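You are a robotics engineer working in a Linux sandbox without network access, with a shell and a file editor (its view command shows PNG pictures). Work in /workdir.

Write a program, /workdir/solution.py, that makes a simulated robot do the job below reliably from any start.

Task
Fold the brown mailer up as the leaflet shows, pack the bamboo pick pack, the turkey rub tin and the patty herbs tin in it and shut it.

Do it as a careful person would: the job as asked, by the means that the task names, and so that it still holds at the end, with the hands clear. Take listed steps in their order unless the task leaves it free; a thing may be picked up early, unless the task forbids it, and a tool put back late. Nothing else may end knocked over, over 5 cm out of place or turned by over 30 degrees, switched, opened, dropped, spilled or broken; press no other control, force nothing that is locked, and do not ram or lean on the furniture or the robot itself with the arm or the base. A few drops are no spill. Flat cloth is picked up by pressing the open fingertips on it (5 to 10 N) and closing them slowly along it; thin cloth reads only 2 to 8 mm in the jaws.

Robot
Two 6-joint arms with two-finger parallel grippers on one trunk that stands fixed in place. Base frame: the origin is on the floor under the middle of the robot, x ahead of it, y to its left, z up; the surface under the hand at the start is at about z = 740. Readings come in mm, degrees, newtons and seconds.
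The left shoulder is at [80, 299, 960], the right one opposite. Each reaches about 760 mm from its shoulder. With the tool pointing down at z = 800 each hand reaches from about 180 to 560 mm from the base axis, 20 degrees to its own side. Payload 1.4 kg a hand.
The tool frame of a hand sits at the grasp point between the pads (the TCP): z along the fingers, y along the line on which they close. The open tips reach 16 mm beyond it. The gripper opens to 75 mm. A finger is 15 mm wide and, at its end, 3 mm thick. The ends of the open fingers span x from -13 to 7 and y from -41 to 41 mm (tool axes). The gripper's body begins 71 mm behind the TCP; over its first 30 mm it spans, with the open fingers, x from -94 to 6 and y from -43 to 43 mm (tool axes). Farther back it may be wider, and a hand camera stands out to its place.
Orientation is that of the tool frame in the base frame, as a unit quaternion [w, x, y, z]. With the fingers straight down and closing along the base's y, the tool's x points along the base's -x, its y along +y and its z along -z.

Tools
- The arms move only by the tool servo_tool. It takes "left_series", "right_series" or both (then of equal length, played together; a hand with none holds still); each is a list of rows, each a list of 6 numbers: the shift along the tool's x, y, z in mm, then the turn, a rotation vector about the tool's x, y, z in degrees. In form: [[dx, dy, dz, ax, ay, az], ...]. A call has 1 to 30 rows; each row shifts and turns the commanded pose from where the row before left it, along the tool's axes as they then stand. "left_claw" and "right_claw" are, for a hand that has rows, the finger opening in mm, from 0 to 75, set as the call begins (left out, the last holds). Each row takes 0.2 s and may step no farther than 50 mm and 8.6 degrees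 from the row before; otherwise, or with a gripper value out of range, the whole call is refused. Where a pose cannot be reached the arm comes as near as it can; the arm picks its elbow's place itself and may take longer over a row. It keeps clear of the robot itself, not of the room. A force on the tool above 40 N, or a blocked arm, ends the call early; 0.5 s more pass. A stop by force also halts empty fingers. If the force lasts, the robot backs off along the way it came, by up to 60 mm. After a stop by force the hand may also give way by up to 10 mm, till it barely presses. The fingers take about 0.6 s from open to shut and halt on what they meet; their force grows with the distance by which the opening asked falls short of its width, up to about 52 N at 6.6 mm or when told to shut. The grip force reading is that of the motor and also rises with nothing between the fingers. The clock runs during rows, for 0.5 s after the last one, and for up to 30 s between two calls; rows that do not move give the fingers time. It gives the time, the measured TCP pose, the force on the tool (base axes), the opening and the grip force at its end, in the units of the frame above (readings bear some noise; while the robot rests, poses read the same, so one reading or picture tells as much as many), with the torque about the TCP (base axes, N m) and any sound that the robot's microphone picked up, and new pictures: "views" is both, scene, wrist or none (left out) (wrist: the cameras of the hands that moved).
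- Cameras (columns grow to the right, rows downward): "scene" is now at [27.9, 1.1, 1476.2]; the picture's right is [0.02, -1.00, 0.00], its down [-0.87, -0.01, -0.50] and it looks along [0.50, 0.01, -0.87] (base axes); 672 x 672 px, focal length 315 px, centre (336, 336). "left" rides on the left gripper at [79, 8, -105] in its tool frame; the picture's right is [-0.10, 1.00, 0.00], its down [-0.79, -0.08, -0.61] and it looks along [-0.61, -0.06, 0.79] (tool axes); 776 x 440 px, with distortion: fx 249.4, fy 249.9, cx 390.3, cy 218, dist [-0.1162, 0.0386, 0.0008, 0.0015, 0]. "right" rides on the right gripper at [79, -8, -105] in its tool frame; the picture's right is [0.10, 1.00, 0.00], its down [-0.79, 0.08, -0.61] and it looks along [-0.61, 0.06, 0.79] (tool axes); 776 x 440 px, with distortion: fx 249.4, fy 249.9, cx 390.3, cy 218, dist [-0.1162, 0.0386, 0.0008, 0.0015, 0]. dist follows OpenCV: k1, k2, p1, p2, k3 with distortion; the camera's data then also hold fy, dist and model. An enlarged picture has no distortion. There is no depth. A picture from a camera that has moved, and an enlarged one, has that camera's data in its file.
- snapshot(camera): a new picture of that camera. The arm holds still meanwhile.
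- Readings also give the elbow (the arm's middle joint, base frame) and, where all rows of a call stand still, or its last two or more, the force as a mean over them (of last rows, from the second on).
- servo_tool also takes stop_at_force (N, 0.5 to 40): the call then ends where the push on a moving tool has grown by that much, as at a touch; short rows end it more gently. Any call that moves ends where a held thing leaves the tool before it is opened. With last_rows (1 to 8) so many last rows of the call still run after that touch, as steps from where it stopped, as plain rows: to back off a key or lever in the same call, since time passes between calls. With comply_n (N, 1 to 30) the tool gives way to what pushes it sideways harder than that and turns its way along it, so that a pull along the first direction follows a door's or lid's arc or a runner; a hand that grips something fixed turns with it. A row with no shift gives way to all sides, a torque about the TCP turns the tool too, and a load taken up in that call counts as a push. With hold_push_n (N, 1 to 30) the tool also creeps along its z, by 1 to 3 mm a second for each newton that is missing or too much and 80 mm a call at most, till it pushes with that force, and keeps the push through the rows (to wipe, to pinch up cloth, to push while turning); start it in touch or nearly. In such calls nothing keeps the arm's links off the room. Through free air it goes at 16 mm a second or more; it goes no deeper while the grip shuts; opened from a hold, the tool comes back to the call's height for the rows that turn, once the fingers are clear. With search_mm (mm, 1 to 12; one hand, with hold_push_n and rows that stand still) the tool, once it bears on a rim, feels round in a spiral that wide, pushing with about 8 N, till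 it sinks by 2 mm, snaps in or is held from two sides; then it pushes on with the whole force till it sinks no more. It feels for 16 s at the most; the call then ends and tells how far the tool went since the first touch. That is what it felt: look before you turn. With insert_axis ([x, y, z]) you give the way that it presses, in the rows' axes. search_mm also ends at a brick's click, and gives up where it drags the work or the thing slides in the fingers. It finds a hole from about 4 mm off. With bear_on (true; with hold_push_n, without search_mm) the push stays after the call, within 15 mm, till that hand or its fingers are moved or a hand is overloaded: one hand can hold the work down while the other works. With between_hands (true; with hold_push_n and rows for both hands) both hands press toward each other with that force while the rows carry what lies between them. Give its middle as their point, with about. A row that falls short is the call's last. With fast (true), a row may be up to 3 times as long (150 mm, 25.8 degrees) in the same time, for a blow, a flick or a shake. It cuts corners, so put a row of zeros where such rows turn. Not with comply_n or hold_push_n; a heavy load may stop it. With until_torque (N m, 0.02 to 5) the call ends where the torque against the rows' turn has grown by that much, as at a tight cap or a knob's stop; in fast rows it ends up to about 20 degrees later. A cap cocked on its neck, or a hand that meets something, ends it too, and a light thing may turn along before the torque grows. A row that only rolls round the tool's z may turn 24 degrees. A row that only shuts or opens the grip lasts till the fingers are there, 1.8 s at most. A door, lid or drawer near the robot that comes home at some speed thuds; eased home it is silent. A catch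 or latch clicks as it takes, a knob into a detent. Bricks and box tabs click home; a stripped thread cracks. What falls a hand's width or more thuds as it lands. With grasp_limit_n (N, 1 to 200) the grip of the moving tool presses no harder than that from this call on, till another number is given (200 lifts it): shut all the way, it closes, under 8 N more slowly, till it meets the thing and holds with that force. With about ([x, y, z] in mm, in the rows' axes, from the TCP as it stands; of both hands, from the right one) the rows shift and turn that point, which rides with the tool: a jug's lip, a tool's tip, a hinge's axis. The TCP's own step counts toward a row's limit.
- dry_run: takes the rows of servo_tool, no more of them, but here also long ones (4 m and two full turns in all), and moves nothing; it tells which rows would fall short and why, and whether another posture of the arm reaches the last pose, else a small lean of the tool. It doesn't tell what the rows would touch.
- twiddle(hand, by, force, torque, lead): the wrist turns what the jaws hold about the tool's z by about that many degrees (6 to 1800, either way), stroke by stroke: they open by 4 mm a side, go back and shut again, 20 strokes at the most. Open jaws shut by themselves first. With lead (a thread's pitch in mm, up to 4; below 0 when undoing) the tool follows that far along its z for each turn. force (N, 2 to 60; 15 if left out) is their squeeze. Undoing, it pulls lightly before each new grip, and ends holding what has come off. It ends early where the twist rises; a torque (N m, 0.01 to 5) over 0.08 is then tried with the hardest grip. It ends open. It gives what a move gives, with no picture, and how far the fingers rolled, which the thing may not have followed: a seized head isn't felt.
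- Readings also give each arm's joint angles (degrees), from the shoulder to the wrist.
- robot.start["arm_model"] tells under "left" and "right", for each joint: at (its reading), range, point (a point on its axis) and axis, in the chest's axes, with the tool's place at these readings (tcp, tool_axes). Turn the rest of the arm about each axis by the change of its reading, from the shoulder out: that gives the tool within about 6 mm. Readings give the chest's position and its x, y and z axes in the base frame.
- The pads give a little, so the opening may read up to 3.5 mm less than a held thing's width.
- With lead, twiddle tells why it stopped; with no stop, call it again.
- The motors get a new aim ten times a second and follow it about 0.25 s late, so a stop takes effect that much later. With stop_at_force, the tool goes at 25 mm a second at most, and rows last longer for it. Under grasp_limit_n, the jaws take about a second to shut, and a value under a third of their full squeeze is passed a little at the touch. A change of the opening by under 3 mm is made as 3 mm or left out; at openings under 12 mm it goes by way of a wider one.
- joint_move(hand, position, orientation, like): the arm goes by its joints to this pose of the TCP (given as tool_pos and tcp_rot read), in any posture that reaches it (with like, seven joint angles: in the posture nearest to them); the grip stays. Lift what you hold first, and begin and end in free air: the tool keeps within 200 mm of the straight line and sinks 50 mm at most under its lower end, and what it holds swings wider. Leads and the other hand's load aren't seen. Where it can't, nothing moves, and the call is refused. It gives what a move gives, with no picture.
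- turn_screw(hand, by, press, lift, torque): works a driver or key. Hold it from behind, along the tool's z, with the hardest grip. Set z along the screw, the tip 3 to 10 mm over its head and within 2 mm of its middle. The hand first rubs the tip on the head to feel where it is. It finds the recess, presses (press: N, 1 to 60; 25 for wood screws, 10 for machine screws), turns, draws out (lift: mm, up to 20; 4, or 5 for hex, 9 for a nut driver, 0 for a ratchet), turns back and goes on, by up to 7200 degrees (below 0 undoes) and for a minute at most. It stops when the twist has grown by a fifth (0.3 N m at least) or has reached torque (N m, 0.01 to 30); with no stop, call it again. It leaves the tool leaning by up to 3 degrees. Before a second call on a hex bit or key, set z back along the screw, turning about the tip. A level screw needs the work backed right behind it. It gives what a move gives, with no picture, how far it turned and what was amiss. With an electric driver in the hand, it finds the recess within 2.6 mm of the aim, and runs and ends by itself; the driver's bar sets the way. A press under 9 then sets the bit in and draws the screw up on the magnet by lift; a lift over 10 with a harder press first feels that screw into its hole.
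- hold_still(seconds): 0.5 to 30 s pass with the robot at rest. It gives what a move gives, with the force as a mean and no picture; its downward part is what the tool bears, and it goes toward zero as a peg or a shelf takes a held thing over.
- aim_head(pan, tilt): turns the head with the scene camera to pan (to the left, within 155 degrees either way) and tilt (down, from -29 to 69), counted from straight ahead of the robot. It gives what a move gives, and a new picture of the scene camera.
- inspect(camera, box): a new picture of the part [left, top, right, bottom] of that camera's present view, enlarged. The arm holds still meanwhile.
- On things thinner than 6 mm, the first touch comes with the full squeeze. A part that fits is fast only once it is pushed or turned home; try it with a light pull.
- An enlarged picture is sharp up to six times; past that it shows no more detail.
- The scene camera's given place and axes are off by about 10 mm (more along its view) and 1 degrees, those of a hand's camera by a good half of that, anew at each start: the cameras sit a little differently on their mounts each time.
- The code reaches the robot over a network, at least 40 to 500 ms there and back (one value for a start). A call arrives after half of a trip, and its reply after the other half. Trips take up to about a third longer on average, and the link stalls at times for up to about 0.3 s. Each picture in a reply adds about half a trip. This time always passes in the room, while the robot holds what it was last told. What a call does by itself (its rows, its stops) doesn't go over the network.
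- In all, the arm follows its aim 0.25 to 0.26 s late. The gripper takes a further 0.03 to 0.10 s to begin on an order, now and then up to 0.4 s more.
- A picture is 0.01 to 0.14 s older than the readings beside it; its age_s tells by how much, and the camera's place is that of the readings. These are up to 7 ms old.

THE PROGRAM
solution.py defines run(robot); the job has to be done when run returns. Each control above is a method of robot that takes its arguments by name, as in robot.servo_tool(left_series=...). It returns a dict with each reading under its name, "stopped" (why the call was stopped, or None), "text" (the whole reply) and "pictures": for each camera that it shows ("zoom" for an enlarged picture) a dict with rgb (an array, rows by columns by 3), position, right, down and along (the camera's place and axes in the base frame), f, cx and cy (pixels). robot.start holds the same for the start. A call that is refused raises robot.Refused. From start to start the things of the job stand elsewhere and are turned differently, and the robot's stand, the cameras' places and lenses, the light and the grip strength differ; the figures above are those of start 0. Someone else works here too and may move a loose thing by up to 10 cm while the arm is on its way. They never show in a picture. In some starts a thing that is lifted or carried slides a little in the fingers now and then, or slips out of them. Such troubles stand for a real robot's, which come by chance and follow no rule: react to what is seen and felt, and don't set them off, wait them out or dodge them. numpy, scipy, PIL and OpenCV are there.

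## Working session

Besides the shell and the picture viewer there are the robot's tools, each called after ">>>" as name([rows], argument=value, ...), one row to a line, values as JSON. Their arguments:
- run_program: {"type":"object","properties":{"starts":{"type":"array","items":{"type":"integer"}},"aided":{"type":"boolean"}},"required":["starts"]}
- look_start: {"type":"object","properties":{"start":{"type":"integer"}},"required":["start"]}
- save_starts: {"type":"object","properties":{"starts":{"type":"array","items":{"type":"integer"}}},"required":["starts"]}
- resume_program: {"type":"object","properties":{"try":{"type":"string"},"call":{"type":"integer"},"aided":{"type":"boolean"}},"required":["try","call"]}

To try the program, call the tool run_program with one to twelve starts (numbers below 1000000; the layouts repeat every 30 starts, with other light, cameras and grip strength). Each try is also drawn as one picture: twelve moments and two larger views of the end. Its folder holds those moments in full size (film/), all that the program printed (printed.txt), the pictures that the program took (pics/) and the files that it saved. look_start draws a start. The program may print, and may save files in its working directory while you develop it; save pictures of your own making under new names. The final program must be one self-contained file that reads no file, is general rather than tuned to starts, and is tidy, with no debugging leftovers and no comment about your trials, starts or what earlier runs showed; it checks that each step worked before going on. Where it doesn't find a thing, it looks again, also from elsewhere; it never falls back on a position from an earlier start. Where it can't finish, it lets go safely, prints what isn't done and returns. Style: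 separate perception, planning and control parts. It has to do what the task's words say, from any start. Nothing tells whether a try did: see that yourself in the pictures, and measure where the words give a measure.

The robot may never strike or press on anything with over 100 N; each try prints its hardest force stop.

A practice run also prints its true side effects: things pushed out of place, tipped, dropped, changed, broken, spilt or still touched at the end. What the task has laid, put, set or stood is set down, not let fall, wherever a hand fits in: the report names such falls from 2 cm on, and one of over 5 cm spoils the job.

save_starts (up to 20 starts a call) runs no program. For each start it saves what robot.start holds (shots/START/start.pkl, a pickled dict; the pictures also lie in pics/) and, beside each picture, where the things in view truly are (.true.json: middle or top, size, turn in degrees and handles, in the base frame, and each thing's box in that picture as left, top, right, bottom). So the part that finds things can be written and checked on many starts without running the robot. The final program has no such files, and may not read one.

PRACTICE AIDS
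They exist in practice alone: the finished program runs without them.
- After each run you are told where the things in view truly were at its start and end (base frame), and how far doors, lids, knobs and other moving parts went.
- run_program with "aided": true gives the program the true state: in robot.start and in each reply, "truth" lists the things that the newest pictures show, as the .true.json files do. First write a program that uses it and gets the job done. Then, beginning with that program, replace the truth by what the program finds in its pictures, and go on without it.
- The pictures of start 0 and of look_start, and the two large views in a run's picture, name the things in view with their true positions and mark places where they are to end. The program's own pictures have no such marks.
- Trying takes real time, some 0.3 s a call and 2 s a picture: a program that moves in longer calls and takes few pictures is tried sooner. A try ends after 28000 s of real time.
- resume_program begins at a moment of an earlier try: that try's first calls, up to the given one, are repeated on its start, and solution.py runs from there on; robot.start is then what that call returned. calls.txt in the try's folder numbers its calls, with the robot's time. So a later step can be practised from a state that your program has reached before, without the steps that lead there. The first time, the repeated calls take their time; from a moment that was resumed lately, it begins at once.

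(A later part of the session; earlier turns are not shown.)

View /workdir/runs/074_start43/film.png

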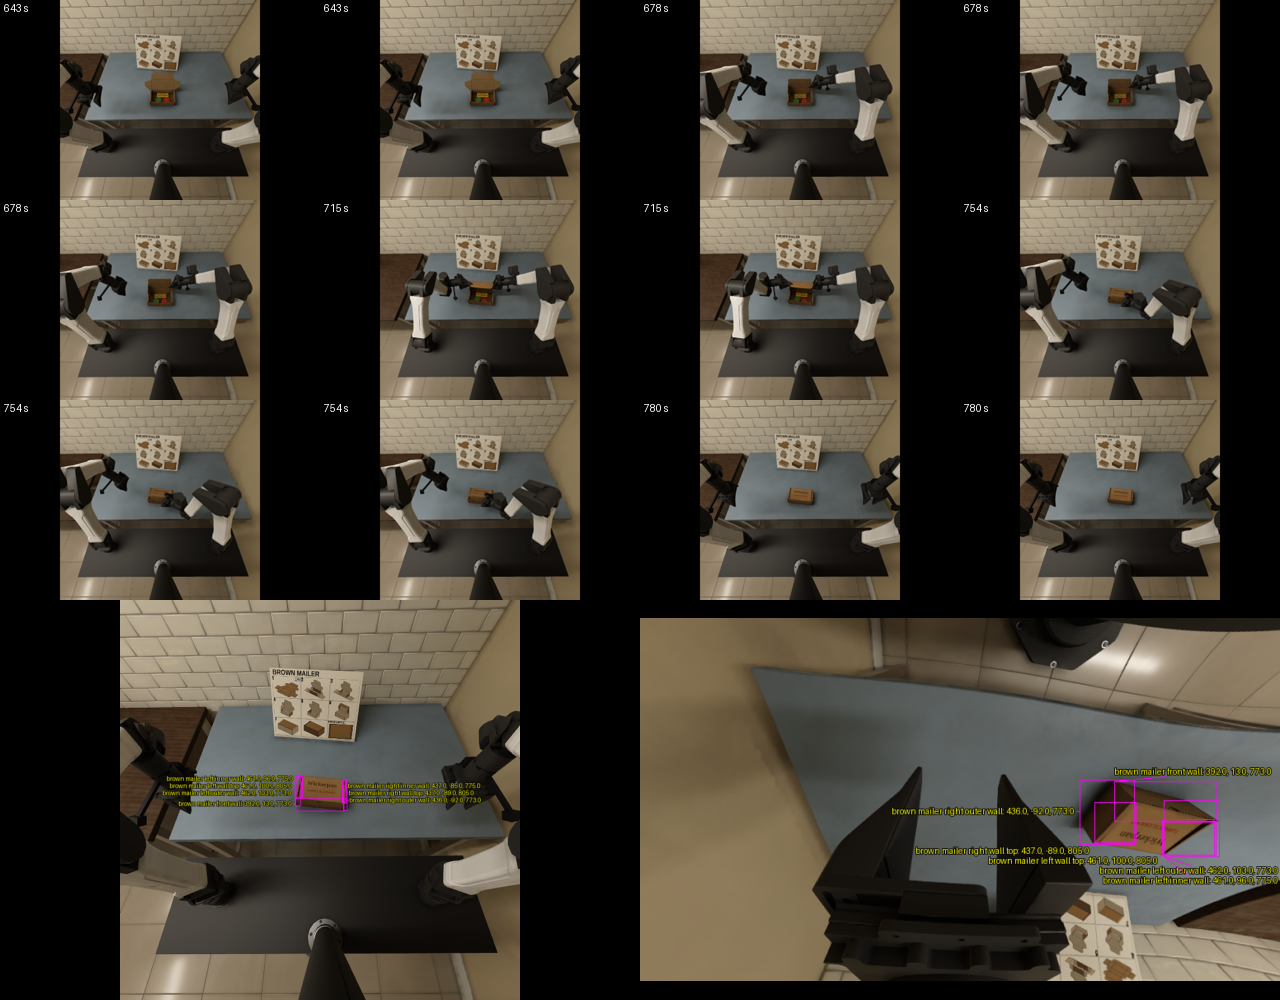

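```bash
cd /workdir && cat src/68_shut.py && cat solution.py
```

```text
# ======================================================================================
# Steps: the lid
# ======================================================================================

def grip_from_side(job, hand, panel, plan):
    """Grips the lid or its tuck flap from the side."""
    rig = job.rig

    def open_grip():
        mailer = job.mailer
        return pose(plan(mailer).tool[:3, 3], plan(mailer.folded({"lid": max(mailer.angles["lid"], -6)})).tool[:3, :3])

    job.stand_by(hand)
    rig.swing({hand: backed_off(open_grip(), 90 if panel == "lid" else 55)}, claws={hand: 50 if panel == "lid" else 36})
    rig.settle(hand, within=2)
    job.look()
    job.work(hand, open_grip(), speed=90)
    job.pinch(hand, plan(job.mailer), panel)


def stand_lid_up(job):
    """The right hand turns the lid upright, and draws the mailer to where the left one can reach the tuck flap."""
    states = job.mailer.way_to(job.layout.at(y=5, yaw=-1.5), {"lid": 8})
    job.rig.line("right", *[LidHand("right").on_lid(state, 1) for state in states], LidHand("right").on_lid(states[-1], 5), speed=60)
    job.mailer, job.holder = states[-1], "right"
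    job.look()


def fold_wing(job, hand):
    """Rolls a wing toward the lid with one finger, and closes the fingers loosely on both."""
    rig, fingers, mailer = job.rig, LidHand(hand), job.mailer
    start = mailer.angles[fingers.wing]
    ready = fingers.folding(mailer, start, gap=22)
    rig.swing({hand: backed_off(ready.tool, 40)}, claws={hand: WIDE_OPEN})
    job.work(hand, ready, fingers.folding(mailer, start, gap=6), speed=90)
    job.work(hand, *[fingers.folding(mailer, angle, 3.3 * min((angle - start) / 15, 1))
                     for angle in np.linspace(start, 130, 11)[1:]], speed=80)
    job.work(hand, fingers.on_edge(mailer, inward=2), claw=45, speed=40, wait=1)
    job.grips[hand] = "lid and wing"
    job.work(hand, fingers.on_edge(mailer, inward=2), claw=fingers.LOOSE, wait=3)
    job.let_go(hand, opening=12)
    job.expect({fingers.wing: 92})
    job.stand_by(hand)
    job.look()
    if job.mailer.angles[fingers.wing] < 80:
        raise Trouble(f"the {hand} wing doesn't stay folded")


def roll_tuck(job):
    """The left hand rolls the tuck flap square to the lid and takes over as the holder.  The mailer is turned to suit its wrist."""
    states = job.mailer.way_to(job.layout.at(ahead=12, y=-5, yaw=-7), {"lid": -1, "tuck": 91}, 7)
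    rolling = [LidHand("left").on_tuck(state, 0, 270) for state in states] + [LidHand("left").on_tuck(states[-1], 5, 100)]
    bearing = [LidHand("right").on_lid(state, 1).against(aim) for state, aim in zip(states, rolling)]
    job.rig.follow({"left": rolling, "right": bearing + [LidHand("right").on_lid(states[-1])]}, speed=50)
    job.mailer, job.holder = states[-1], "left"
    job.let_go("right")
    job.stand_by("right")
    job.look()


def fork_tuck(job):
    """The right hand takes over, with its fingers astride the lid and the tuck flap."""
    rig = job.rig
    rig.swing({"right": shifted(Fork(job.mailer).aim(gap=10).tool, job.mailer.direction("floor", 85, 0, 0))}, claws={"right": WIDE_OPEN})
    rig.settle("right", within=2)
    job.look()
    fork = Fork(job.mailer)
    rig.line("right", fork.aim(gap=10), fork.aim(gap=6), speed=70)
    rig.settle("right", within=1.5)
    job.grips["right"] = "lid and tuck"
    job.work("right", fork.aim(), fork.aim(3.5), claw=fork.opening, speed=40)
    job.holder = "right"
    job.let_go("left", opening=8, distance=45)
    job.stand_by("left")


def lower_lid(job, lid, tuck):
    mailer = job.mailer
    states = [mailer.folded({"lid": angle, "tuck": tuck}) for angle in np.linspace(mailer.angles["lid"], lid, 4)[1:]]
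    job.rig.line("right", *[Fork(state).shutting() for state in states], claw=Fork(states[-1]).opening, speed=50)
    job.mailer = states[-1]


def tuck_in(job):
    """The right hand folds the tuck flap under the lid, and lowers it behind the front wall."""
    for lid, tuck in ((8, 92), (14, 98), (20, 104), (27, 110), (45, 116)):
        lower_lid(job, lid, tuck)
    job.look()
    lower_lid(job, 67, 116)


def hand_lid_over(job):
    """The left hand comes on top of the lid, and the right one lets go of it."""
    rig = job.rig
    rig.swing({"left": lid_press(job.mailer, gap=45).tool}, claws={"left": 0})
    rig.follow({"left": [lid_press(job.mailer, gap=8), lid_press(job.mailer), lid_press(job.mailer, 2)],
                "right": [rig.goal["right"], rig.goal["right"], Fork(job.mailer).aim(1)]}, speed=60)
    job.holder = None
    job.let_go("right", opening=4)
    job.stand_by("right")
    job.expect({"tuck": 100})
    job.look()


def press_lid_home(job):
    rig, mailer = job.rig, job.mailer
    presses = [(max(angle, mailer.angles["lid"]), force) for angle, force in ((75, 4), (83, 5), (90, 7), (90, 12))]
    rig.line("left", *[lid_press(mailer.folded({"lid": angle}), force) for angle, force in presses], speed=50, wait=3)
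    job.expect({"lid": 90, "tuck": 90, "wing+": 93, "wing-": 93})
    rig.line("left", lid_press(job.mailer), lid_press(job.mailer, gap=50), speed=80)
    job.stand_by("left")
    job.look()


def jog_mailer(job):
    """Gives the mailer a few short pushes from behind, so that a tin which has crept under the tuck flap slides back."""
    rig, mailer = job.rig, job.mailer
    rig.swing({"left": jog(mailer, 85, 125)}, claws={"left": 0})
    rig.line("left", jog(mailer, 85))
    rig.line("left", *[jog(mailer, y) for y in (48, 75, 36, 63, 24, 51)], speed=200)
    rig.line("left", jog(mailer, 51, 125))
    job.mailer = mailer.moved(mailer.place @ pose([0, -38, 0]))
    job.stand_by("left")
    job.look()


def fold_lid_down(job):
    set_box_free(job)
    grip_from_side(job, "right", "lid", LidHand("right").on_lid)
    stand_lid_up(job)
    fold_wing(job, "left")
    grip_from_side(job, "left", "tuck", LidHand("left").on_tuck)
    roll_tuck(job)
    fold_wing(job, "right")
    fork_tuck(job)
    tuck_in(job)
    hand_lid_over(job)
    press_lid_home(job)


def shut(job):
    if job.mailer.angles["lid"] < 60:
        fold_lid_down(job)
    for _ in range(2):
        if job.mailer.angles["lid"] < 86:
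            jog_mailer(job)
            job.rig.swing({"left": lid_press(job.mailer, gap=50).tool})
            press_lid_home(job)
    job.park(*HANDS)
    if job.mailer.angles["lid"] < 86:
        raise Trouble("the lid doesn't stay shut")


import sys; sys.path.insert(0,'/workdir/dev')
from harness import *
def after(name,*a):
    f=getattr(core,name)
    def g(job,*b,**k): r=f(job,*b,**k); peek(job,*a); return r
    setattr(core,name,g)
@quiet
def run(robot):
    job=load(robot,67,43,12)
    after('lower_lid','tuck','right'); after('fork_tuck','tuck','right'); after('roll_tuck'); after('hand_lid_over'); after('press_lid_home'); after('fold_wing')
    go(job,12,tries=1)
```

```bash
cd /workdir && cat src/44_folds.py && cat src/70_run.py && wc -l src/*.py old/solution_v1.py
```

```text
# ======================================================================================
# Planning: the folds
# ======================================================================================

class Pry:
    """Lifting a flap that lies flat, by the friction of one open finger on its cut edge."""

    OPENING = 30.0

    def __init__(self, mailer, hand, crease, panel, edge, back):
        self.mailer, self.crease, self.panel = mailer, crease, panel
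        self.side = side_of(hand)
        self.edge = np.array([self.side * edge[0], edge[1], 1.0])
        self.radius = edge[0] - abs(PANELS[crease].pivot[0])
        self.rotation = attitude(mailer, hand, 14, back, 90)
        self.corner = np.array([6.0 if back > 3 else 0.0, -self.side * self.OPENING / 2, TIP[2] + 1])

    def aim(self, angle, offset, press=0.0, lift=0.0):
        """The finger at an offset (inward, backward, up) from the edge, pressing on it and lifting it."""
        state = self.mailer.folded({self.crease: angle})
        place = state.point(self.panel, *(self.edge + np.array(offset) * [-self.side, 1, 1]))
        return Aim(tool_at(place, self.rotation, self.corner),
                   state.direction(self.panel, -self.side * press, 0, lift), self.corner)

    def offset_of(self, tool, angle=0.0):
        frame = self.mailer.folded({self.crease: angle}).frame(self.panel)
        return (carry(inverse(frame) @ tool, self.corner) - self.edge) * [-self.side, 1, 1]


BACK_WALL_ROLL = [(15, 42, 12), (30, 40, 2), (45, 35, -10), (60, 28, -20), (75, 20, -28), (90, 10, -33), (102, 3, -36)]


def wing_grip(mailer, back, wing, heading, push=0.0, weight=0.0, depth=30, lid=None):
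    """The left hand on the left wing, with the back wall at an angle."""
    state = mailer.folded({"back": back, "lid": np.clip(back / 4, 0, 5) if lid is None else lid, "wing-": wing})
    return grip(state, "wing-", (depth - 141.8, 182), heading, -1, state.direction("lid", 0, 0, push) + weight * DOWN)


def floor_press(mailer, force=0.0, pull=(0, 0, 0)):
    """The right hand's shut fingers on the floor, clear of the lid as it comes over."""
    return touch(mailer.point("floor", 60, -25, CARD), attitude(mailer, "right", 30, 25, 2), DOWN, force * (DOWN + pull))


def lid_rest(mailer):
    """The right hand's shut fingers on the lid of the flat blank."""
    return touch(mailer.point("lid", 40, 150, CARD), attitude(mailer, "right", 15, 25, 45), DOWN)


class WingHold:
    """The left hand's grip on the left wing as it was seen, and the aims that put the mailer into other states."""

    def __init__(self, mailer, tool):
        self.seat = inverse(mailer.frame("wing-")) @ tool

    def aim(self, mailer, back, lid, wing, weight=0.0, push=0.0):
        state = mailer.folded({"back": back, "lid": lid, "wing-": wing})
        return Aim(state.frame("wing-") @ self.seat, state.direction("lid", 0, 0, push) + weight * DOWN)


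def back_press(mailer, back, force=0.0, gap=0.0):
    """The right hand's shut fingers on the outside of the back wall, which already leans over the floor."""
    state = mailer.folded({"back": back})
    normal = state.direction("back", 0, 0, 1)
    return touch(state.point("back", 62, 110, -gap), attitude(mailer, "right", 14, -2, 30), normal,
                 force * unit(normal + 2 * DOWN))


def wall_grip(mailer, hand, weight=0.0):
    """A hand on its own half of the front wall, leaning out of the other hand's way.  It bears on the crease."""
    side = side_of(hand)
    tool = grip(mailer, "front", (side * 54, -93), 90 + side * 30, -side).tool
    return Aim(tool, weight * DOWN, carry(inverse(tool), mailer.point("floor", side * 45, -HALF_DEPTH, 0)))


def heeling(mailer, hand, tilt, weight):
    """The hand on the front wall heels the mailer over and so folds the far side's crease against the table."""
    side = side_of(other(hand))
    state = mailer.heeled(side, tilt)
    tool = wall_grip(state, hand).tool
    return Aim(tool, weight * DOWN, carry(inverse(tool), state.point("outer" + SIDES[side], side * 155, 0, 0)))


class Sweep:
    """Folding a panel with the shut fingers on its outer face.

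    `leanings` holds the hand's attitude for a few angles of the crease, `torques` what the crease takes (N mm).
    """

    def __init__(self, mailer, hand, crease, spot, leanings, torques, weight=0.0):
        self.mailer, self.hand, self.crease, self.weight = mailer, hand, crease, weight
        self.spot = np.array([side_of(hand) * spot[0], spot[1]])
        self.leanings, self.torques = leanings, torques
        self.start = mailer.angles[crease]
        panel = PANELS[crease]
        self.radius = np.linalg.norm(np.cross(panel.axis, [*self.spot, CARD / 2] - panel.pivot))

    def aim(self, angle, force=0.0, gap=0.0):
        state = self.mailer.folded({self.crease: angle})
        normal = state.direction(self.crease, 0, 0, 1)
        rotation = attitude(self.mailer, self.hand, *between(self.leanings, angle))
        return touch(state.point(self.crease, *self.spot, -gap), rotation, normal,
                     force * normal + min(force, self.weight) * DOWN)

    def force(self, angle):
        """A crease that has been folded before gives easily up to the angle of that fold."""
        share = np.clip((angle - self.start) / (11 + 0.8 * max(self.start, 0)), 0, 1)
        return share * between(self.torques, angle)[0] / self.radius

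    def lag(self, angle, tool):
        """By how many degrees the fingers are short of an angle."""
        aim, normal = self.aim(angle), self.mailer.folded({self.crease: angle}).direction(self.crease, 0, 0, 1)
        return np.degrees((carry(aim.tool, aim.point) - carry(tool, aim.point)) @ normal / self.radius)


def ear_sweep(mailer, hand, wall):
    if wall == "front":
        spot, leanings = (139, -79), [(-15, 15, 36, 0), (45, 33, 25, 45), (100, 40, 12, 80), (170, 28, 0, 90)]
    else:
        spot, leanings = (139, 74), [(15, 54, -8, 100), (40, 54, 0, 100), (60, 54, 16, 95), (80, 46, 24, 60),
                                     (100, 38, 22, 20), (120, 32, 16, -10), (160, 28, 22, -10)]
    return Sweep(mailer, hand, f"{wall}_ear{SIDES[side_of(hand)]}", spot, leanings, [(0, 90)], 1.0 * (wall == "back"))


def ear_grip(mailer, hand, force=0.0):
    """The fingers on both faces of a back ear, by which the back wall is pulled upright."""
    side = side_of(hand)
    ear = "back_ear" + SIDES[side]
    tool = grip(mailer, ear, (side * 127, 92), -90 - side * 38, side).tool
    return Aim(tool, force * unit(mailer.direction("back", 0, -1, 1)))


class Roll:
    """Raising a side wall, rolling its inner wall over the ears, and pinching the two together."""

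    OPENING = 75.0
    REACH = 22.0

    def __init__(self, mailer, hand):
        self.mailer, self.hand, self.side = mailer, hand, side_of(hand)
        self.outer, self.rim, self.inner = (kind + SIDES[self.side] for kind in ("outer", "rim", "inner"))
        self.far_finger = np.array([0.0, self.side * (self.OPENING / 2 + 1.5), TIP[2]])

    def state(self, raised, rolled=0.0):
        rim = min(0.7 * rolled, 90)
        return self.mailer.folded({self.outer: raised, self.rim: rim, self.inner: rolled - rim})

    def raising(self, angle, force=0.0, gap=0.0):
        """The shut fingers under the end of the inner wall."""
        state, slope = self.state(angle), max(angle, 62.0)
        along = self.mailer.direction("floor", self.side * cos(slope), 0, sin(slope))
        normal = self.mailer.direction("floor", -self.side * sin(slope), 0, cos(slope))
        place = state.point(self.inner, self.side * 230.2, 0, 0) - self.REACH * along - gap * normal
        push = state.direction(self.inner, -self.side * np.tan(np.radians(max(slope - angle - 20, 0))), 0, 1)
        return touch(place, attitude(self.mailer, self.hand, *between([(45, 40, 10), (90, 25, 22)], angle), 90), normal,
                     force * push)

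    def rolling(self, angle):
        """The far one of the open fingers on the inner wall.  It drags toward the wall's end, so that the rim folds."""
        state, lever = self.state(90, angle), between([(45, 26), (130, 42)], angle)[0]
        rotation = attitude(self.mailer, self.hand, *between([(45, 10), (90, 0)], angle), 28, 90)
        return Aim(tool_at(state.point(self.inner, self.side * (168 + lever), 0, -1), rotation, self.far_finger),
                   125 / lever * state.direction(self.inner, self.side * 0.6, 0, 1), self.far_finger)

    def straddling(self, height, force=0.0):
        """The fingers on both sides of the double wall."""
        place = self.mailer.point("floor", self.side * 95, 0, height)
        return Aim(tool_at(place, attitude(self.mailer, self.hand, 0, 28, 90)), force * DOWN)


class LidHand:
    """A hand that lies level at a side edge of the lid, with one finger before the lid and one behind."""

    ALONG = 172.0
    LEVER = 38.0
    LOOSE = 14.0

    def __init__(self, hand):
        self.side = side_of(hand)
        self.wing = "wing" + SIDES[self.side]

    def on_lid(self, mailer, weight=0.0):
        """The fingers on both faces of the lid, over its flat wing.  They bear on its hinge."""
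        tool = grip(mailer, "lid", (self.side * 64, self.ALONG), 90 + 110 * self.side, self.side).tool
        return Aim(tool, weight * DOWN, carry(inverse(tool), mailer.point("lid", self.side * 45, HINGE, CARD / 2)))

    def on_tuck(self, mailer, weight=0.0, torque=0.0):
        """The fingers on both faces of the tuck flap.  They bear on its crease, and may fold it with a torque (N mm)."""
        tool = grip(mailer, "tuck", (self.side * 66, 260), 90 + 109 * self.side, -self.side).tool
        return Aim(tool, weight * DOWN,
                   carry(inverse(tool), mailer.point("lid", self.side * 30, HINGE + LID, CARD / 2)),
                   mailer.direction("lid", torque, 0, 0))

    def on_edge(self, mailer, inward=0.0):
        """The fingers loosely round the lid and its wing; a wing that is pinched flat would keep too sharp a fold."""
        return Aim(shifted(self.on_lid(mailer).tool, mailer.direction("lid", 0, 0, (self.LOOSE - CARD) / 2)),
                   mailer.direction("lid", -self.side * inward, 0, 0))

    def folding(self, mailer, angle, force=0.0, gap=0.0):
        """The front one of the wide open fingers on the outside of the wing."""
        state, finger = mailer.folded({self.wing: angle}), [0, self.side * (39 + 1.5 * cos(angle)), TIP[2]]
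        place = state.point(self.wing, self.side * (WING_X + self.LEVER), self.ALONG, -gap)
        return Aim(tool_at(place, self.on_lid(state).tool[:3, :3], finger), state.direction(self.wing, 0, 0, force), finger)


class Fork:
    """The right hand's open fingers astride the crease between lid and tuck flap.  Their opening sets its fold."""

    REACH = 42.0
    SKEW = 6.0
    EDGE = np.array([6.0, 0.0, TIP[2]])

    def __init__(self, mailer):
        self.mailer = mailer
        self.front = mailer.point("tuck", 28 - self.SKEW, HINGE + LID + self.REACH, 0)
        self.rear = mailer.point("lid", 28 + self.SKEW, HINGE + LID - self.REACH, 0)
        self.middle = (self.front + self.rear) / 2
        self.opening = min(np.linalg.norm(self.rear - self.front), WIDE_OPEN)

    def aim(self, force=0.0, gap=0.0, forward=0.0):
        across, crease = unit(self.front - self.rear), self.mailer.direction("lid", 1, 0, 0)
        into, lean = unit(np.cross(crease, across)), between([(0, 66), (66, 52)], self.mailer.angles["lid"])[0]
        along = cos(lean) * into - sin(lean) * np.cross(across, into)
        return Aim(tool_at(self.middle - gap * into, np.c_[np.cross(across, along), across, along], self.EDGE),
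                   self.mailer.direction("floor", 0, -forward, -force), self.EDGE)

    def shutting(self):
        """Turns the lid.  The push goes as steeply down as it can, so that the mailer doesn't slide."""
        _, back, up = carry(inverse(self.mailer.place), self.middle) - [0, HALF_DEPTH, WALL]
        torque = between([(-10, 130), (15, 280)], self.mailer.angles["lid"])[0]
        force = torque / max(-back, torque / 6)
        return self.aim(force, forward=(torque + force * back) / up)


def jog(mailer, y, height=35):
    """The left hand's shut fingers behind the mailer."""
    return tool_at(mailer.point("floor", 0, y, height), attitude(mailer, "left", 45, -8, 0))


def lid_press(mailer, force=0.0, gap=0.0):
    """The left hand's shut fingers on top of the lid, near its front edge."""
    normal = mailer.direction("lid", 0, 0, 1)
    return touch(mailer.point("lid", -30, 214, -gap), attitude(mailer, "left", 25, 8, 20), normal, force * normal)


# ======================================================================================
# The job
# ======================================================================================

STEPS = [
    ("calibrate the cameras", calibrate),
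    ("find the things", survey),
    ("lay the mailer ready", make_room),
    ("calibrate at the place of work", calibrate),
    ("fold the back and front walls", fold_long_walls),
    ("fold the left ears", partial(fold_ears, hand="left")),
    ("fold the right ears", partial(fold_ears, hand="right")),
    ("fold the right side wall", partial(fold_side, hand="right")),
    ("fold the left side wall", partial(fold_side, hand="left")),
    *[("pack the " + item.name, partial(pack, item=item)) for item in ITEMS],
    ("shut the lid", shut),
]
TRIES = 3


def let_go_of_all(job):
    for hand in sorted(HANDS, key=lambda hand: hand == job.holder):
        at_work = hand in job.grips or job.rig.point(hand)[2] < TABLE_Z + 190
        for move in [job.let_go] * int(at_work) + [job.park]:
            try:
                move(hand)
            except Trouble as trouble:
                print(f"While letting go: {trouble}")


def carry_out(job, name, step):
    """Tries a step till it works.  Gives whether it did."""
    for tried in range(TRIES):
        try:
            if tried and step not in (calibrate, survey, make_room):
                job.look_afresh()
            step(job)
            return True
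        except Trouble as trouble:
            print(f"Trying to {name}: {trouble}")
            let_go_of_all(job)
    return False


def run(robot):
    job = Job(robot)
    for index, (name, step) in enumerate(STEPS):
        if not carry_out(job, name, step):
            print("Not done: " + "; ".join(name for name, _ in STEPS[index:]))
            return
    print("The mailer is folded, packed and shut.")
    21 src/00_head.py
   117 src/10_geometry.py
   122 src/20_mailer.py
    27 src/21_items.py
   139 src/22_arm.py
   112 src/30_camera.py
   185 src/32_blank.py
    63 src/34_table.py
   245 src/36_track.py
   108 src/40_plan.py
   171 src/42_table_plan.py
   244 src/44_folds.py
   221 src/50_control.py
   180 src/60_job.py
    75 src/62_prepare.py
   286 src/64_fold.py
   125 src/66_pack.py
   153 src/68_shut.py
    51 src/70_run.py
  2584 old/solution_v1.py
  5229 total
```

```bash
cd /workdir && cat src/50_control.py src/60_job.py
```

```text
# ======================================================================================
# Control
# ======================================================================================

GENTLY = 25.0


class Rig:
    """The robot: moves the hands to true poses and takes pictures."""

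    def __init__(self, robot):
        self.robot = robot
        self.reply = start = robot.start
        self.arms, self.sent, self.goal, self.joints, self.trim, self.leads = {}, {}, {}, {}, {}, {}
        for hand in HANDS:
            seat = inverse(read_pose(start, hand)) @ camera_pose(start["pictures"][hand])
            self.arms[hand] = ArmModel(start["arm_model"][hand], np.array(start["chest position"]), seat)
            self.sent[hand] = read_pose(start, hand)
            self._start_from_reading(hand)
        self.calibration = Calibration(self.arms)
        self.overview = None
        self.boldness = 1.0

    # -- readings --

    def read_joints(self, hand):
        arm, rounded = self.arms[hand], read_joints(self.reply, hand)
        exact = arm.solve(read_pose(self.reply, hand), rounded, arm.as_read)
        return rounded if exact is None else exact

    def tool(self, hand):
        return self.arms[hand].truly(self.read_joints(hand))

    def point(self, hand, point=TIP):
        return carry(self.tool(hand), point)

    def opening(self, hand):
        return self.reply[hand + "_grip_width"]

    def push(self, hand, point=TIP):
        """The force with which a point of the tool pushes, from how far the soft joints trail their aims."""
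        joints = self.read_joints(hand)
        per_newton = np.stack([self.arms[hand].yield_to(joints, axis, point) for axis in np.eye(3)], 1)
        return np.linalg.lstsq(per_newton, self.leads[hand][0] - joints, rcond=None)[0]

    def strongest(self, hand, direction, point, lag):
        """The force in a direction at which the hand trails its aim by a lag (mm); less once an arm has counted as blocked."""
        arm, joints = self.arms[hand], self.joints[hand]
        step = difference(arm.as_read(joints + arm.yield_to(joints, 10 * direction, point)), arm.as_read(joints))
        return 10 * self.boldness * lag / np.linalg.norm(step[:3])

    def view(self, camera, box=None):
        if box is None:
            picture = self.robot.snapshot(camera=camera)["pictures"][camera]
        else:
            picture = self.robot.inspect(camera=camera, box=[int(value) for value in box])["pictures"]["zoom"]
        view = View(picture, camera, None if camera == "scene" else self.read_joints(camera))
        view.camera = self.calibration.camera(view)
        return view

    def close_view(self, place, radius):
        """An enlarged picture of the scene camera, of what lies within a radius of a place."""
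        middle = self.overview.pixels(np.asarray(place, float))
        half = radius * self.overview.focal[0] / carry(inverse(self.overview.camera), place)[2]
        middle = np.clip(middle, half, self.overview.size - half)
        return self.view("scene", [*(middle - half), *(middle + half)])

    def sight(self, view):
        """Prepares a picture for the tracker; the arms hide part of it."""
        obstacles = []
        for hand in HANDS:
            parts = self.arms[hand].body(self.read_joints(hand), self.opening(hand))
            obstacles += parts[:3] if hand == view.name else parts
        return Sight(view, np.median(self.calibration.card_brownness[view.name]), obstacles)

    def look_over(self):
        self.overview = self.view("scene")
        return self.overview

    def clicks(self):
        return str(self.reply.get("heard")).count("click")

    # -- moves --

    def _start_from_reading(self, hand):
        self.joints[hand] = self.read_joints(hand)
        self.goal[hand] = Aim(self.tool(hand))
        self.trim[hand] = np.zeros(6)
        self.leads[hand] = self.joints[hand], np.zeros(6)

    def _command_reading(self, hand):
        """Makes the pose in which a hand stands its command; a call that is cut short leaves the command elsewhere."""
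        reading, self.sent[hand] = self.reply, read_pose(self.reply, hand)
        with suppress(self.robot.Refused):
            self.reply = self.robot.joint_move(hand=hand, position=reading[hand + "_tool_pos"],
                                               orientation=reading[hand + "_tcp_rot"], like=reading[hand + "_joint angles"])

    def models_changed(self):
        for hand in HANDS:
            goal = self.goal[hand]
            self.goal[hand] = Aim(self.arms[hand].truly(self.joints[hand]), goal.force, goal.point)

    def _with_lead(self, hand, joints):
        """The pose to send for a joint aim: each joint is led a little, to get over its friction."""
        last, lead = self.leads[hand]
        lead = np.clip(lead + 0.5 * (joints - last), -FRICTION_LEAD, FRICTION_LEAD)
        self.leads[hand] = joints, lead
        return self.arms[hand].as_read(joints + lead)

    def _rows(self, aims):
        """Rows that take each hand through its list of joint aims, and the aim that each row leads to."""
        rows, sources = {hand: [] for hand in aims}, []
        for index in range(max(len(series) for series in aims.values())):
            starts = dict(self.sent)
            ends = {hand: self._with_lead(hand, series[min(index, len(series) - 1)]) for hand, series in aims.items()}
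            steps = np.array([difference(ends[hand], starts[hand]) for hand in aims])
            count = int(max(np.linalg.norm(steps[:, :3], axis=1).max() / 49,
                            np.linalg.norm(steps[:, 3:], axis=1).max() / 8.5)) + 1
            sources += [index] * count
            for hand in aims:
                for share in np.arange(1, count + 1) / count:
                    target = blend(starts[hand], ends[hand], share)
                    step = inverse(self.sent[hand]) @ target
                    rows[hand].append([float(value) for value in (*step[:3, 3], *turn_vector(step))])
                    self.sent[hand] = target
        return rows, sources

    def _play(self, aims, claws=None, jolted=False, **options):
        """Sends the hands through their joint aims.  After a first jolt, as at a touch of the table, they go on slowly."""
        rows, sources = self._rows(aims)
        options.update({hand + "_claw": float(claw) for hand, claw in (claws or {}).items()})
        for first in range(0, max(map(len, rows.values())), 30):
            self.reply = self.robot.servo_tool(**options, **{hand + "_series": rows[hand][first:first + 30] for hand in rows})
            cut_short = self.reply["stopped"] or next((key for key in self.reply if "out of reach" in key), None)
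            if not cut_short:
                continue
            jolt = re.search(r"row (\d+).* passed its limit", cut_short)
            if jolted or not jolt:
                self.boldness *= 0.9 if "blocked" in cut_short else 1
                for hand in HANDS:
                    self._command_reading(hand)
                    self._start_from_reading(hand)
                raise Trouble(f"a move was cut short ({cut_short})")
            rest = {}
            for hand, series in aims.items():
                self._command_reading(hand)
                stops = [self.read_joints(hand)] + series[min(sources[first + int(jolt[1]) - 1], len(series) - 1):]
                rest[hand] = [a + share * (b - a) for a, b in zip(stops, stops[1:]) for share in (1 / 3, 2 / 3, 1)]
            return self._play(rest, jolted=True, **options)

    def _solve(self, hand, tool, near):
        joints = self.arms[hand].solve(tool, near)
        if joints is None or self.arms[hand].margin(joints) < 0:
            raise Trouble(f"the {hand} hand can't reach {np.round(tool[:3, 3])}")
        return joints

    def _joint_aim(self, hand, joints, aim):
        return joints + self.arms[hand].yield_to(joints, aim.force, aim.point, aim.torque) + self.trim[hand]

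    def _row_count(self, hand, a, b, speed):
        step = difference(b.tool, a.tool)
        travel = np.linalg.norm(carry(b.tool, b.point) - carry(a.tool, b.point)) + 3 * np.linalg.norm(b.force - a.force)
        return int(np.ceil(max(travel / (0.2 * speed), np.linalg.norm(step[:3]) / 40, np.linalg.norm(step[3:]) / 7, 1)))

    def follow(self, paths, speed=120, claws=None, wait=0, **options):
        """Moves hands along straight lines through their aims; several hands pass theirs at the same time."""
        paths = {hand: [aim if isinstance(aim, Aim) else Aim(aim) for aim in path] for hand, path in paths.items()}
        series = {hand: [] for hand in paths}
        last = {hand: self.goal[hand] for hand in paths}
        joints = {hand: self.joints[hand] for hand in paths}
        for index in range(max(len(path) for path in paths.values())):
            ends = {hand: path[min(index, len(path) - 1)] for hand, path in paths.items()}
            count = max(self._row_count(hand, last[hand], ends[hand], speed) for hand in paths)
            for hand, end in ends.items():
                centre = pose(end.point)
                torque = last[hand].torque + np.cross(last[hand].place() - carry(last[hand].tool, end.point), last[hand].force)
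                for share in np.arange(1, count + 1) / count:
                    tool = blend(last[hand].tool @ centre, end.tool @ centre, share) @ inverse(centre)
                    joints[hand] = self._solve(hand, tool, joints[hand])
                    force = last[hand].force + share * (end.force - last[hand].force)
                    aim = Aim(tool, force, end.point, torque + share * (end.torque - torque))
                    series[hand].append(self._joint_aim(hand, joints[hand], aim))
            last = ends
        self.goal.update(last)
        self.joints.update(joints)
        self._play({hand: rows + rows[-1:] * wait for hand, rows in series.items()}, claws, **options)

    def line(self, hand, *aims, claw=None, **options):
        self.follow({hand: aims}, claws=None if claw is None else {hand: claw}, **options)

    def glide(self, hand, goal):
        """Moves a hand along a straight line, and turns it the way round that its wrist allows."""
        start, end, origin = self.joints[hand], self._solve(hand, goal, READY_JOINTS), self.goal[hand].tool
        self.line(hand, *[pose(blend(origin, goal, share)[:3, 3], self.arms[hand].truly(start + share * (end - start))[:3, :3])
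                          for share in (0.25, 0.5, 0.75, 1)])

    def swing(self, goals, claws=None):
        """Moves hands through free air by their joints."""
        series, ends = {}, {hand: self._solve(hand, goal, READY_JOINTS) for hand, goal in goals.items()}
        for hand, goal in goals.items():
            arm, start, end = self.arms[hand], self.joints[hand], ends[hand]
            probes = [arm.as_read(start + share * (end - start)) for share in np.linspace(0, 1, 11)]
            steps = np.array([difference(b, a) for a, b in zip(probes, probes[1:])])
            count = int(np.ceil(10 * max(np.linalg.norm(steps[:, :3], axis=1).max() / 40,
                                         np.linalg.norm(steps[:, 3:], axis=1).max() / 7.5, 0.1)))
            series[hand] = [start + share * (end - start) for share in np.arange(1, count + 1) / count]
            self.goal[hand], self.joints[hand], self.trim[hand] = Aim(goal), end, np.zeros(6)
        self._play(series, claws)

    def settle(self, *hands, within=1.0, tries=3):
        """Trims away what friction has left between free hands and their goals."""
        for _ in range(tries):
            off = [hand for hand in hands
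                   if np.linalg.norm(carry(self.tool(hand), TIP) - carry(self.goal[hand].tool, TIP)) > within]
            if not off:
                return
            for hand in off:
                self.trim[hand] += np.clip(0.7 * (self.joints[hand] - self.read_joints(hand)), -1.5, 1.5)
            self.follow({hand: [self.goal[hand]] for hand in off})


# ======================================================================================
# Control: the state of the job, and moves that several steps use
# ======================================================================================

class Job:
    """What is known of the work.  The holder is the hand that keeps the mailer still; `grips` names gripped panels."""

    def __init__(self, robot):
        self.rig = Rig(robot)
        self.mailer = self.seen = self.layout = self.holder = None
        self.grips, self.seats, self.places = {}, {}, {}
        self.latched = set()

    # -- looking --

    def look(self, searches=((30, 3), (110, 3), (60, 30))):
        """Corrects what is expected of the mailer by pictures of all cameras.

        Each search tells how far off its place (mm) and its creases (degrees) may be; the first that fits is taken.
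        """
        rig, expected = self.rig, self.mailer
        held = {hand: panel for hand, panel in self.grips.items() if panel in PANELS}
        for hand, panel in held.items():
            if rig.opening(hand) < 1:
                raise Trouble(f"the panel '{panel}' has slipped from the {hand} hand")
        holds = [(panel, rig.point(hand, PADS), self.seats[hand]) for hand, panel in held.items()]
        sights = [rig.sight(rig.view(hand)) for hand in HANDS]
        for reach, doubt in searches:
            scene = rig.sight(rig.close_view(expected.point("floor", 0, 40, 40), 270 + reach))
            doubts = {crease: 0.3 if crease in self.latched else doubt for crease in CREASES}
            mailer, agreement = Tracker(expected, self.seen, doubts, sights + [scene], holds).locate(reach)
            if agreement > 0.6:
                self.mailer = self.seen = mailer
                for hand in held:
                    self._note_seat(hand)
                return
        raise Trouble("the mailer is not seen as it should be")

    def look_afresh(self):
        """Finds out how the mailer has sprung back after it was let go: from afar, then from both sides."""
        self.mailer = self.seen = self.mailer.moved(levelled(self.mailer.place))
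        self.look(((40, 30), (110, 30)))
        for hand in HANDS:
            self.stand_by(hand)
        self.look(((30, 15),))

    def _note_seat(self, hand):
        """Notes where on the flat blank a hand grips."""
        pads = carry(inverse(self.mailer.frame(self.grips[hand])), self.rig.point(hand, PADS))
        self.seats[hand] = pads * [1, 1, 0] + [0, 0, CARD / 2]

    def expect(self, angles):
        self.mailer = self.mailer.folded(angles)

    def find_blank(self):
        """Finds the flat blank.  Gives the picture that shows it."""
        rig = self.rig
        for _ in range(3):
            rough = find_blank(rig.look_over())
            if rough is not None:
                view = rig.close_view(carry(rough, BLANK_PIVOT), 290)
                sighting = fit_blank(view, rough)
                if sighting is not None:
                    self.mailer = self.seen = Mailer(levelled(view.camera @ sighting))
                    return view
        raise Trouble("the flat mailer was not found")

    def find_items(self, items):
        """Finds items on the table; where the head camera doesn't see one, the hands look for it."""
        rig, found = self.rig, {}

        def search(view):
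            for item in items:
                sighting = find_item(view, item)
                if sighting is not None and sighting[1] > found.get(item, (None, 0.5))[1]:
                    found[item] = sighting
            return len(found) == len(items)

        spots = [(self.places[item][:3, 3], 190) for item in items if item in self.places]
        spots += [((470, y, TABLE_Z), 300) for y in (310, -310, 0)]
        lookouts = [(hand, y) for y in (380, 150) for hand in HANDS]
        if not any(search(rig.close_view(*spot)) for spot in spots) and \
                not any(search(self._view_from_above(*lookout)) for lookout in lookouts):
            raise Trouble(" and ".join(item.name for item in items if item not in found) + " not found")
        self.places.update({item: place for item, (place, _) in found.items()})

    def _view_from_above(self, hand, y):
        self.rig.swing({hand: tool_at([360, outward(hand) * y, 1000], hand_turn(0, 0))})
        view = self.rig.view(hand)
        self.park(hand)
        return view

    # -- free moves --

    def park(self, *hands):
        self.rig.swing({hand: parked(hand) for hand in hands})

    def stand_by(self, hand):
        self.rig.swing({hand: beside(self.mailer, hand)})

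    def let_go(self, hand, opening=28, distance=75):
        """Takes the force off a hand, opens it by so much if it grips, and draws it back along its fingers."""
        rig, tool = self.rig, self.rig.tool(hand)
        if self.holder == hand:
            self.holder = None
        self.work(hand, tool)
        if self.grips.pop(hand, None):
            self.work(hand, tool, claw=min(rig.opening(hand) + opening, WIDE_OPEN), grasp_limit_n=200, wait=2)
        else:
            tool = raised(tool, 15)
        self.work(hand, tool, backed_off(tool, distance), speed=150)

    def hover(self, slides):
        """Brings the shut fingers over the starts of their slides."""
        self.rig.swing({hand: raised(slide.aim(0).tool, 45) for hand, slide in slides.items()}, claws=dict.fromkeys(slides, 0))

    def slide(self, slides, press=3.5):
        """Presses the shut fingers on a thing and slides it over the table."""
        rig = self.rig
        rig.follow({hand: [raised(slide.aim(0).tool, 9)] for hand, slide in slides.items()}, speed=80)
        rig.follow({hand: [raised(slide.aim(0).tool, -3), slide.aim(0, press)] for hand, slide in slides.items()}, speed=GENTLY)
        rig.follow({hand: [slide.aim(share, press, 0.5 * press) for share in (0.02, 0.25, 0.5, 0.75, 1)]
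                    for hand, slide in slides.items()}, speed=80)
        rig.follow({hand: [Aim(rig.tool(hand), press * DOWN, rig.goal[hand].point), rig.tool(hand), raised(rig.tool(hand), 50)]
                    for hand in slides})

    # -- one hand holds the mailer, the other works on it --

    def approach(self, hand, plan, opening):
        """Brings a hand near the aim that a plan gives for the mailer, and makes sure that the mailer is still there."""
        for _ in range(3):
            place = self.mailer.place
            self.rig.swing({hand: raised(backed_off(plan(self.mailer).tool, 70), 12)}, claws={hand: opening})
            self.look()
            if apart(self.mailer.place, place) < 20:
                return plan(self.mailer)
            self.rig.line(hand, raised(self.rig.goal[hand].tool, 50))
        raise Trouble("the mailer doesn't lie still")

    def hold(self, hand, plan, force=18.0):
        """Presses the mailer on the table."""
        rig, aim = self.rig, self.approach(hand, plan, 0)
        rig.line(hand, raised(aim.tool, 9), speed=90)
        rig.line(hand, raised(aim.tool, -3), speed=GENTLY)
        force = min(force, rig.strongest(hand, DOWN, aim.point, lag=85))
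        self.holder = hand
        self.work(hand, Aim(rig.tool(hand), force * DOWN, aim.point), speed=90)
        self.look()

    def work(self, hand, *aims, claw=None, **options):
        """Moves a hand through aims, while the holder takes its push."""
        paths = {hand: [aim if isinstance(aim, Aim) else Aim(aim) for aim in aims]}
        if self.holder == other(hand):
            held = self.rig.goal[self.holder]
            if self.grips.get(self.holder) in ("lid", "tuck"):
                paths[self.holder] = [Aim(held.tool, 5 * DOWN, held.point).against(aim) for aim in paths[hand]]
            else:
                paths[self.holder] = [Aim(held.tool, [*(-0.55 * aim.force[:2]), held.force[2]], held.point)
                                      for aim in paths[hand]]
        self.rig.follow(paths, claws=None if claw is None else {hand: claw}, **options)

    def pinch(self, hand, aim, panel, force=200):
        """Shuts the fingers on a panel and checks that they have it."""
        self.grips[hand] = panel
        self.work(hand, aim, claw=0, grasp_limit_n=force, wait=4)
        if abs(self.rig.opening(hand) - CARD + 0.5) > 1.5:
            raise Trouble(f"the {hand} hand missed the panel '{panel}'")
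        self._note_seat(hand)

    def push_through(self, sweep, end, speed=80):
        """Brings the shut fingers to a panel and folds it to an angle.  Gives the force that this took."""
        rig, hand, start = self.rig, sweep.hand, sweep.start
        ready = sweep.aim(start, gap=16)
        rig.swing({hand: backed_off(ready.tool, 50)}, claws={hand: 0})
        self.work(hand, ready, sweep.aim(start, gap=2), speed=90)
        angles = np.linspace(start, end, int((end - start) / 12) + 2)[1:]
        self.work(hand, *[sweep.aim(angle, sweep.force(angle)) for angle in angles], speed=speed)
        return sweep.force(end)
```

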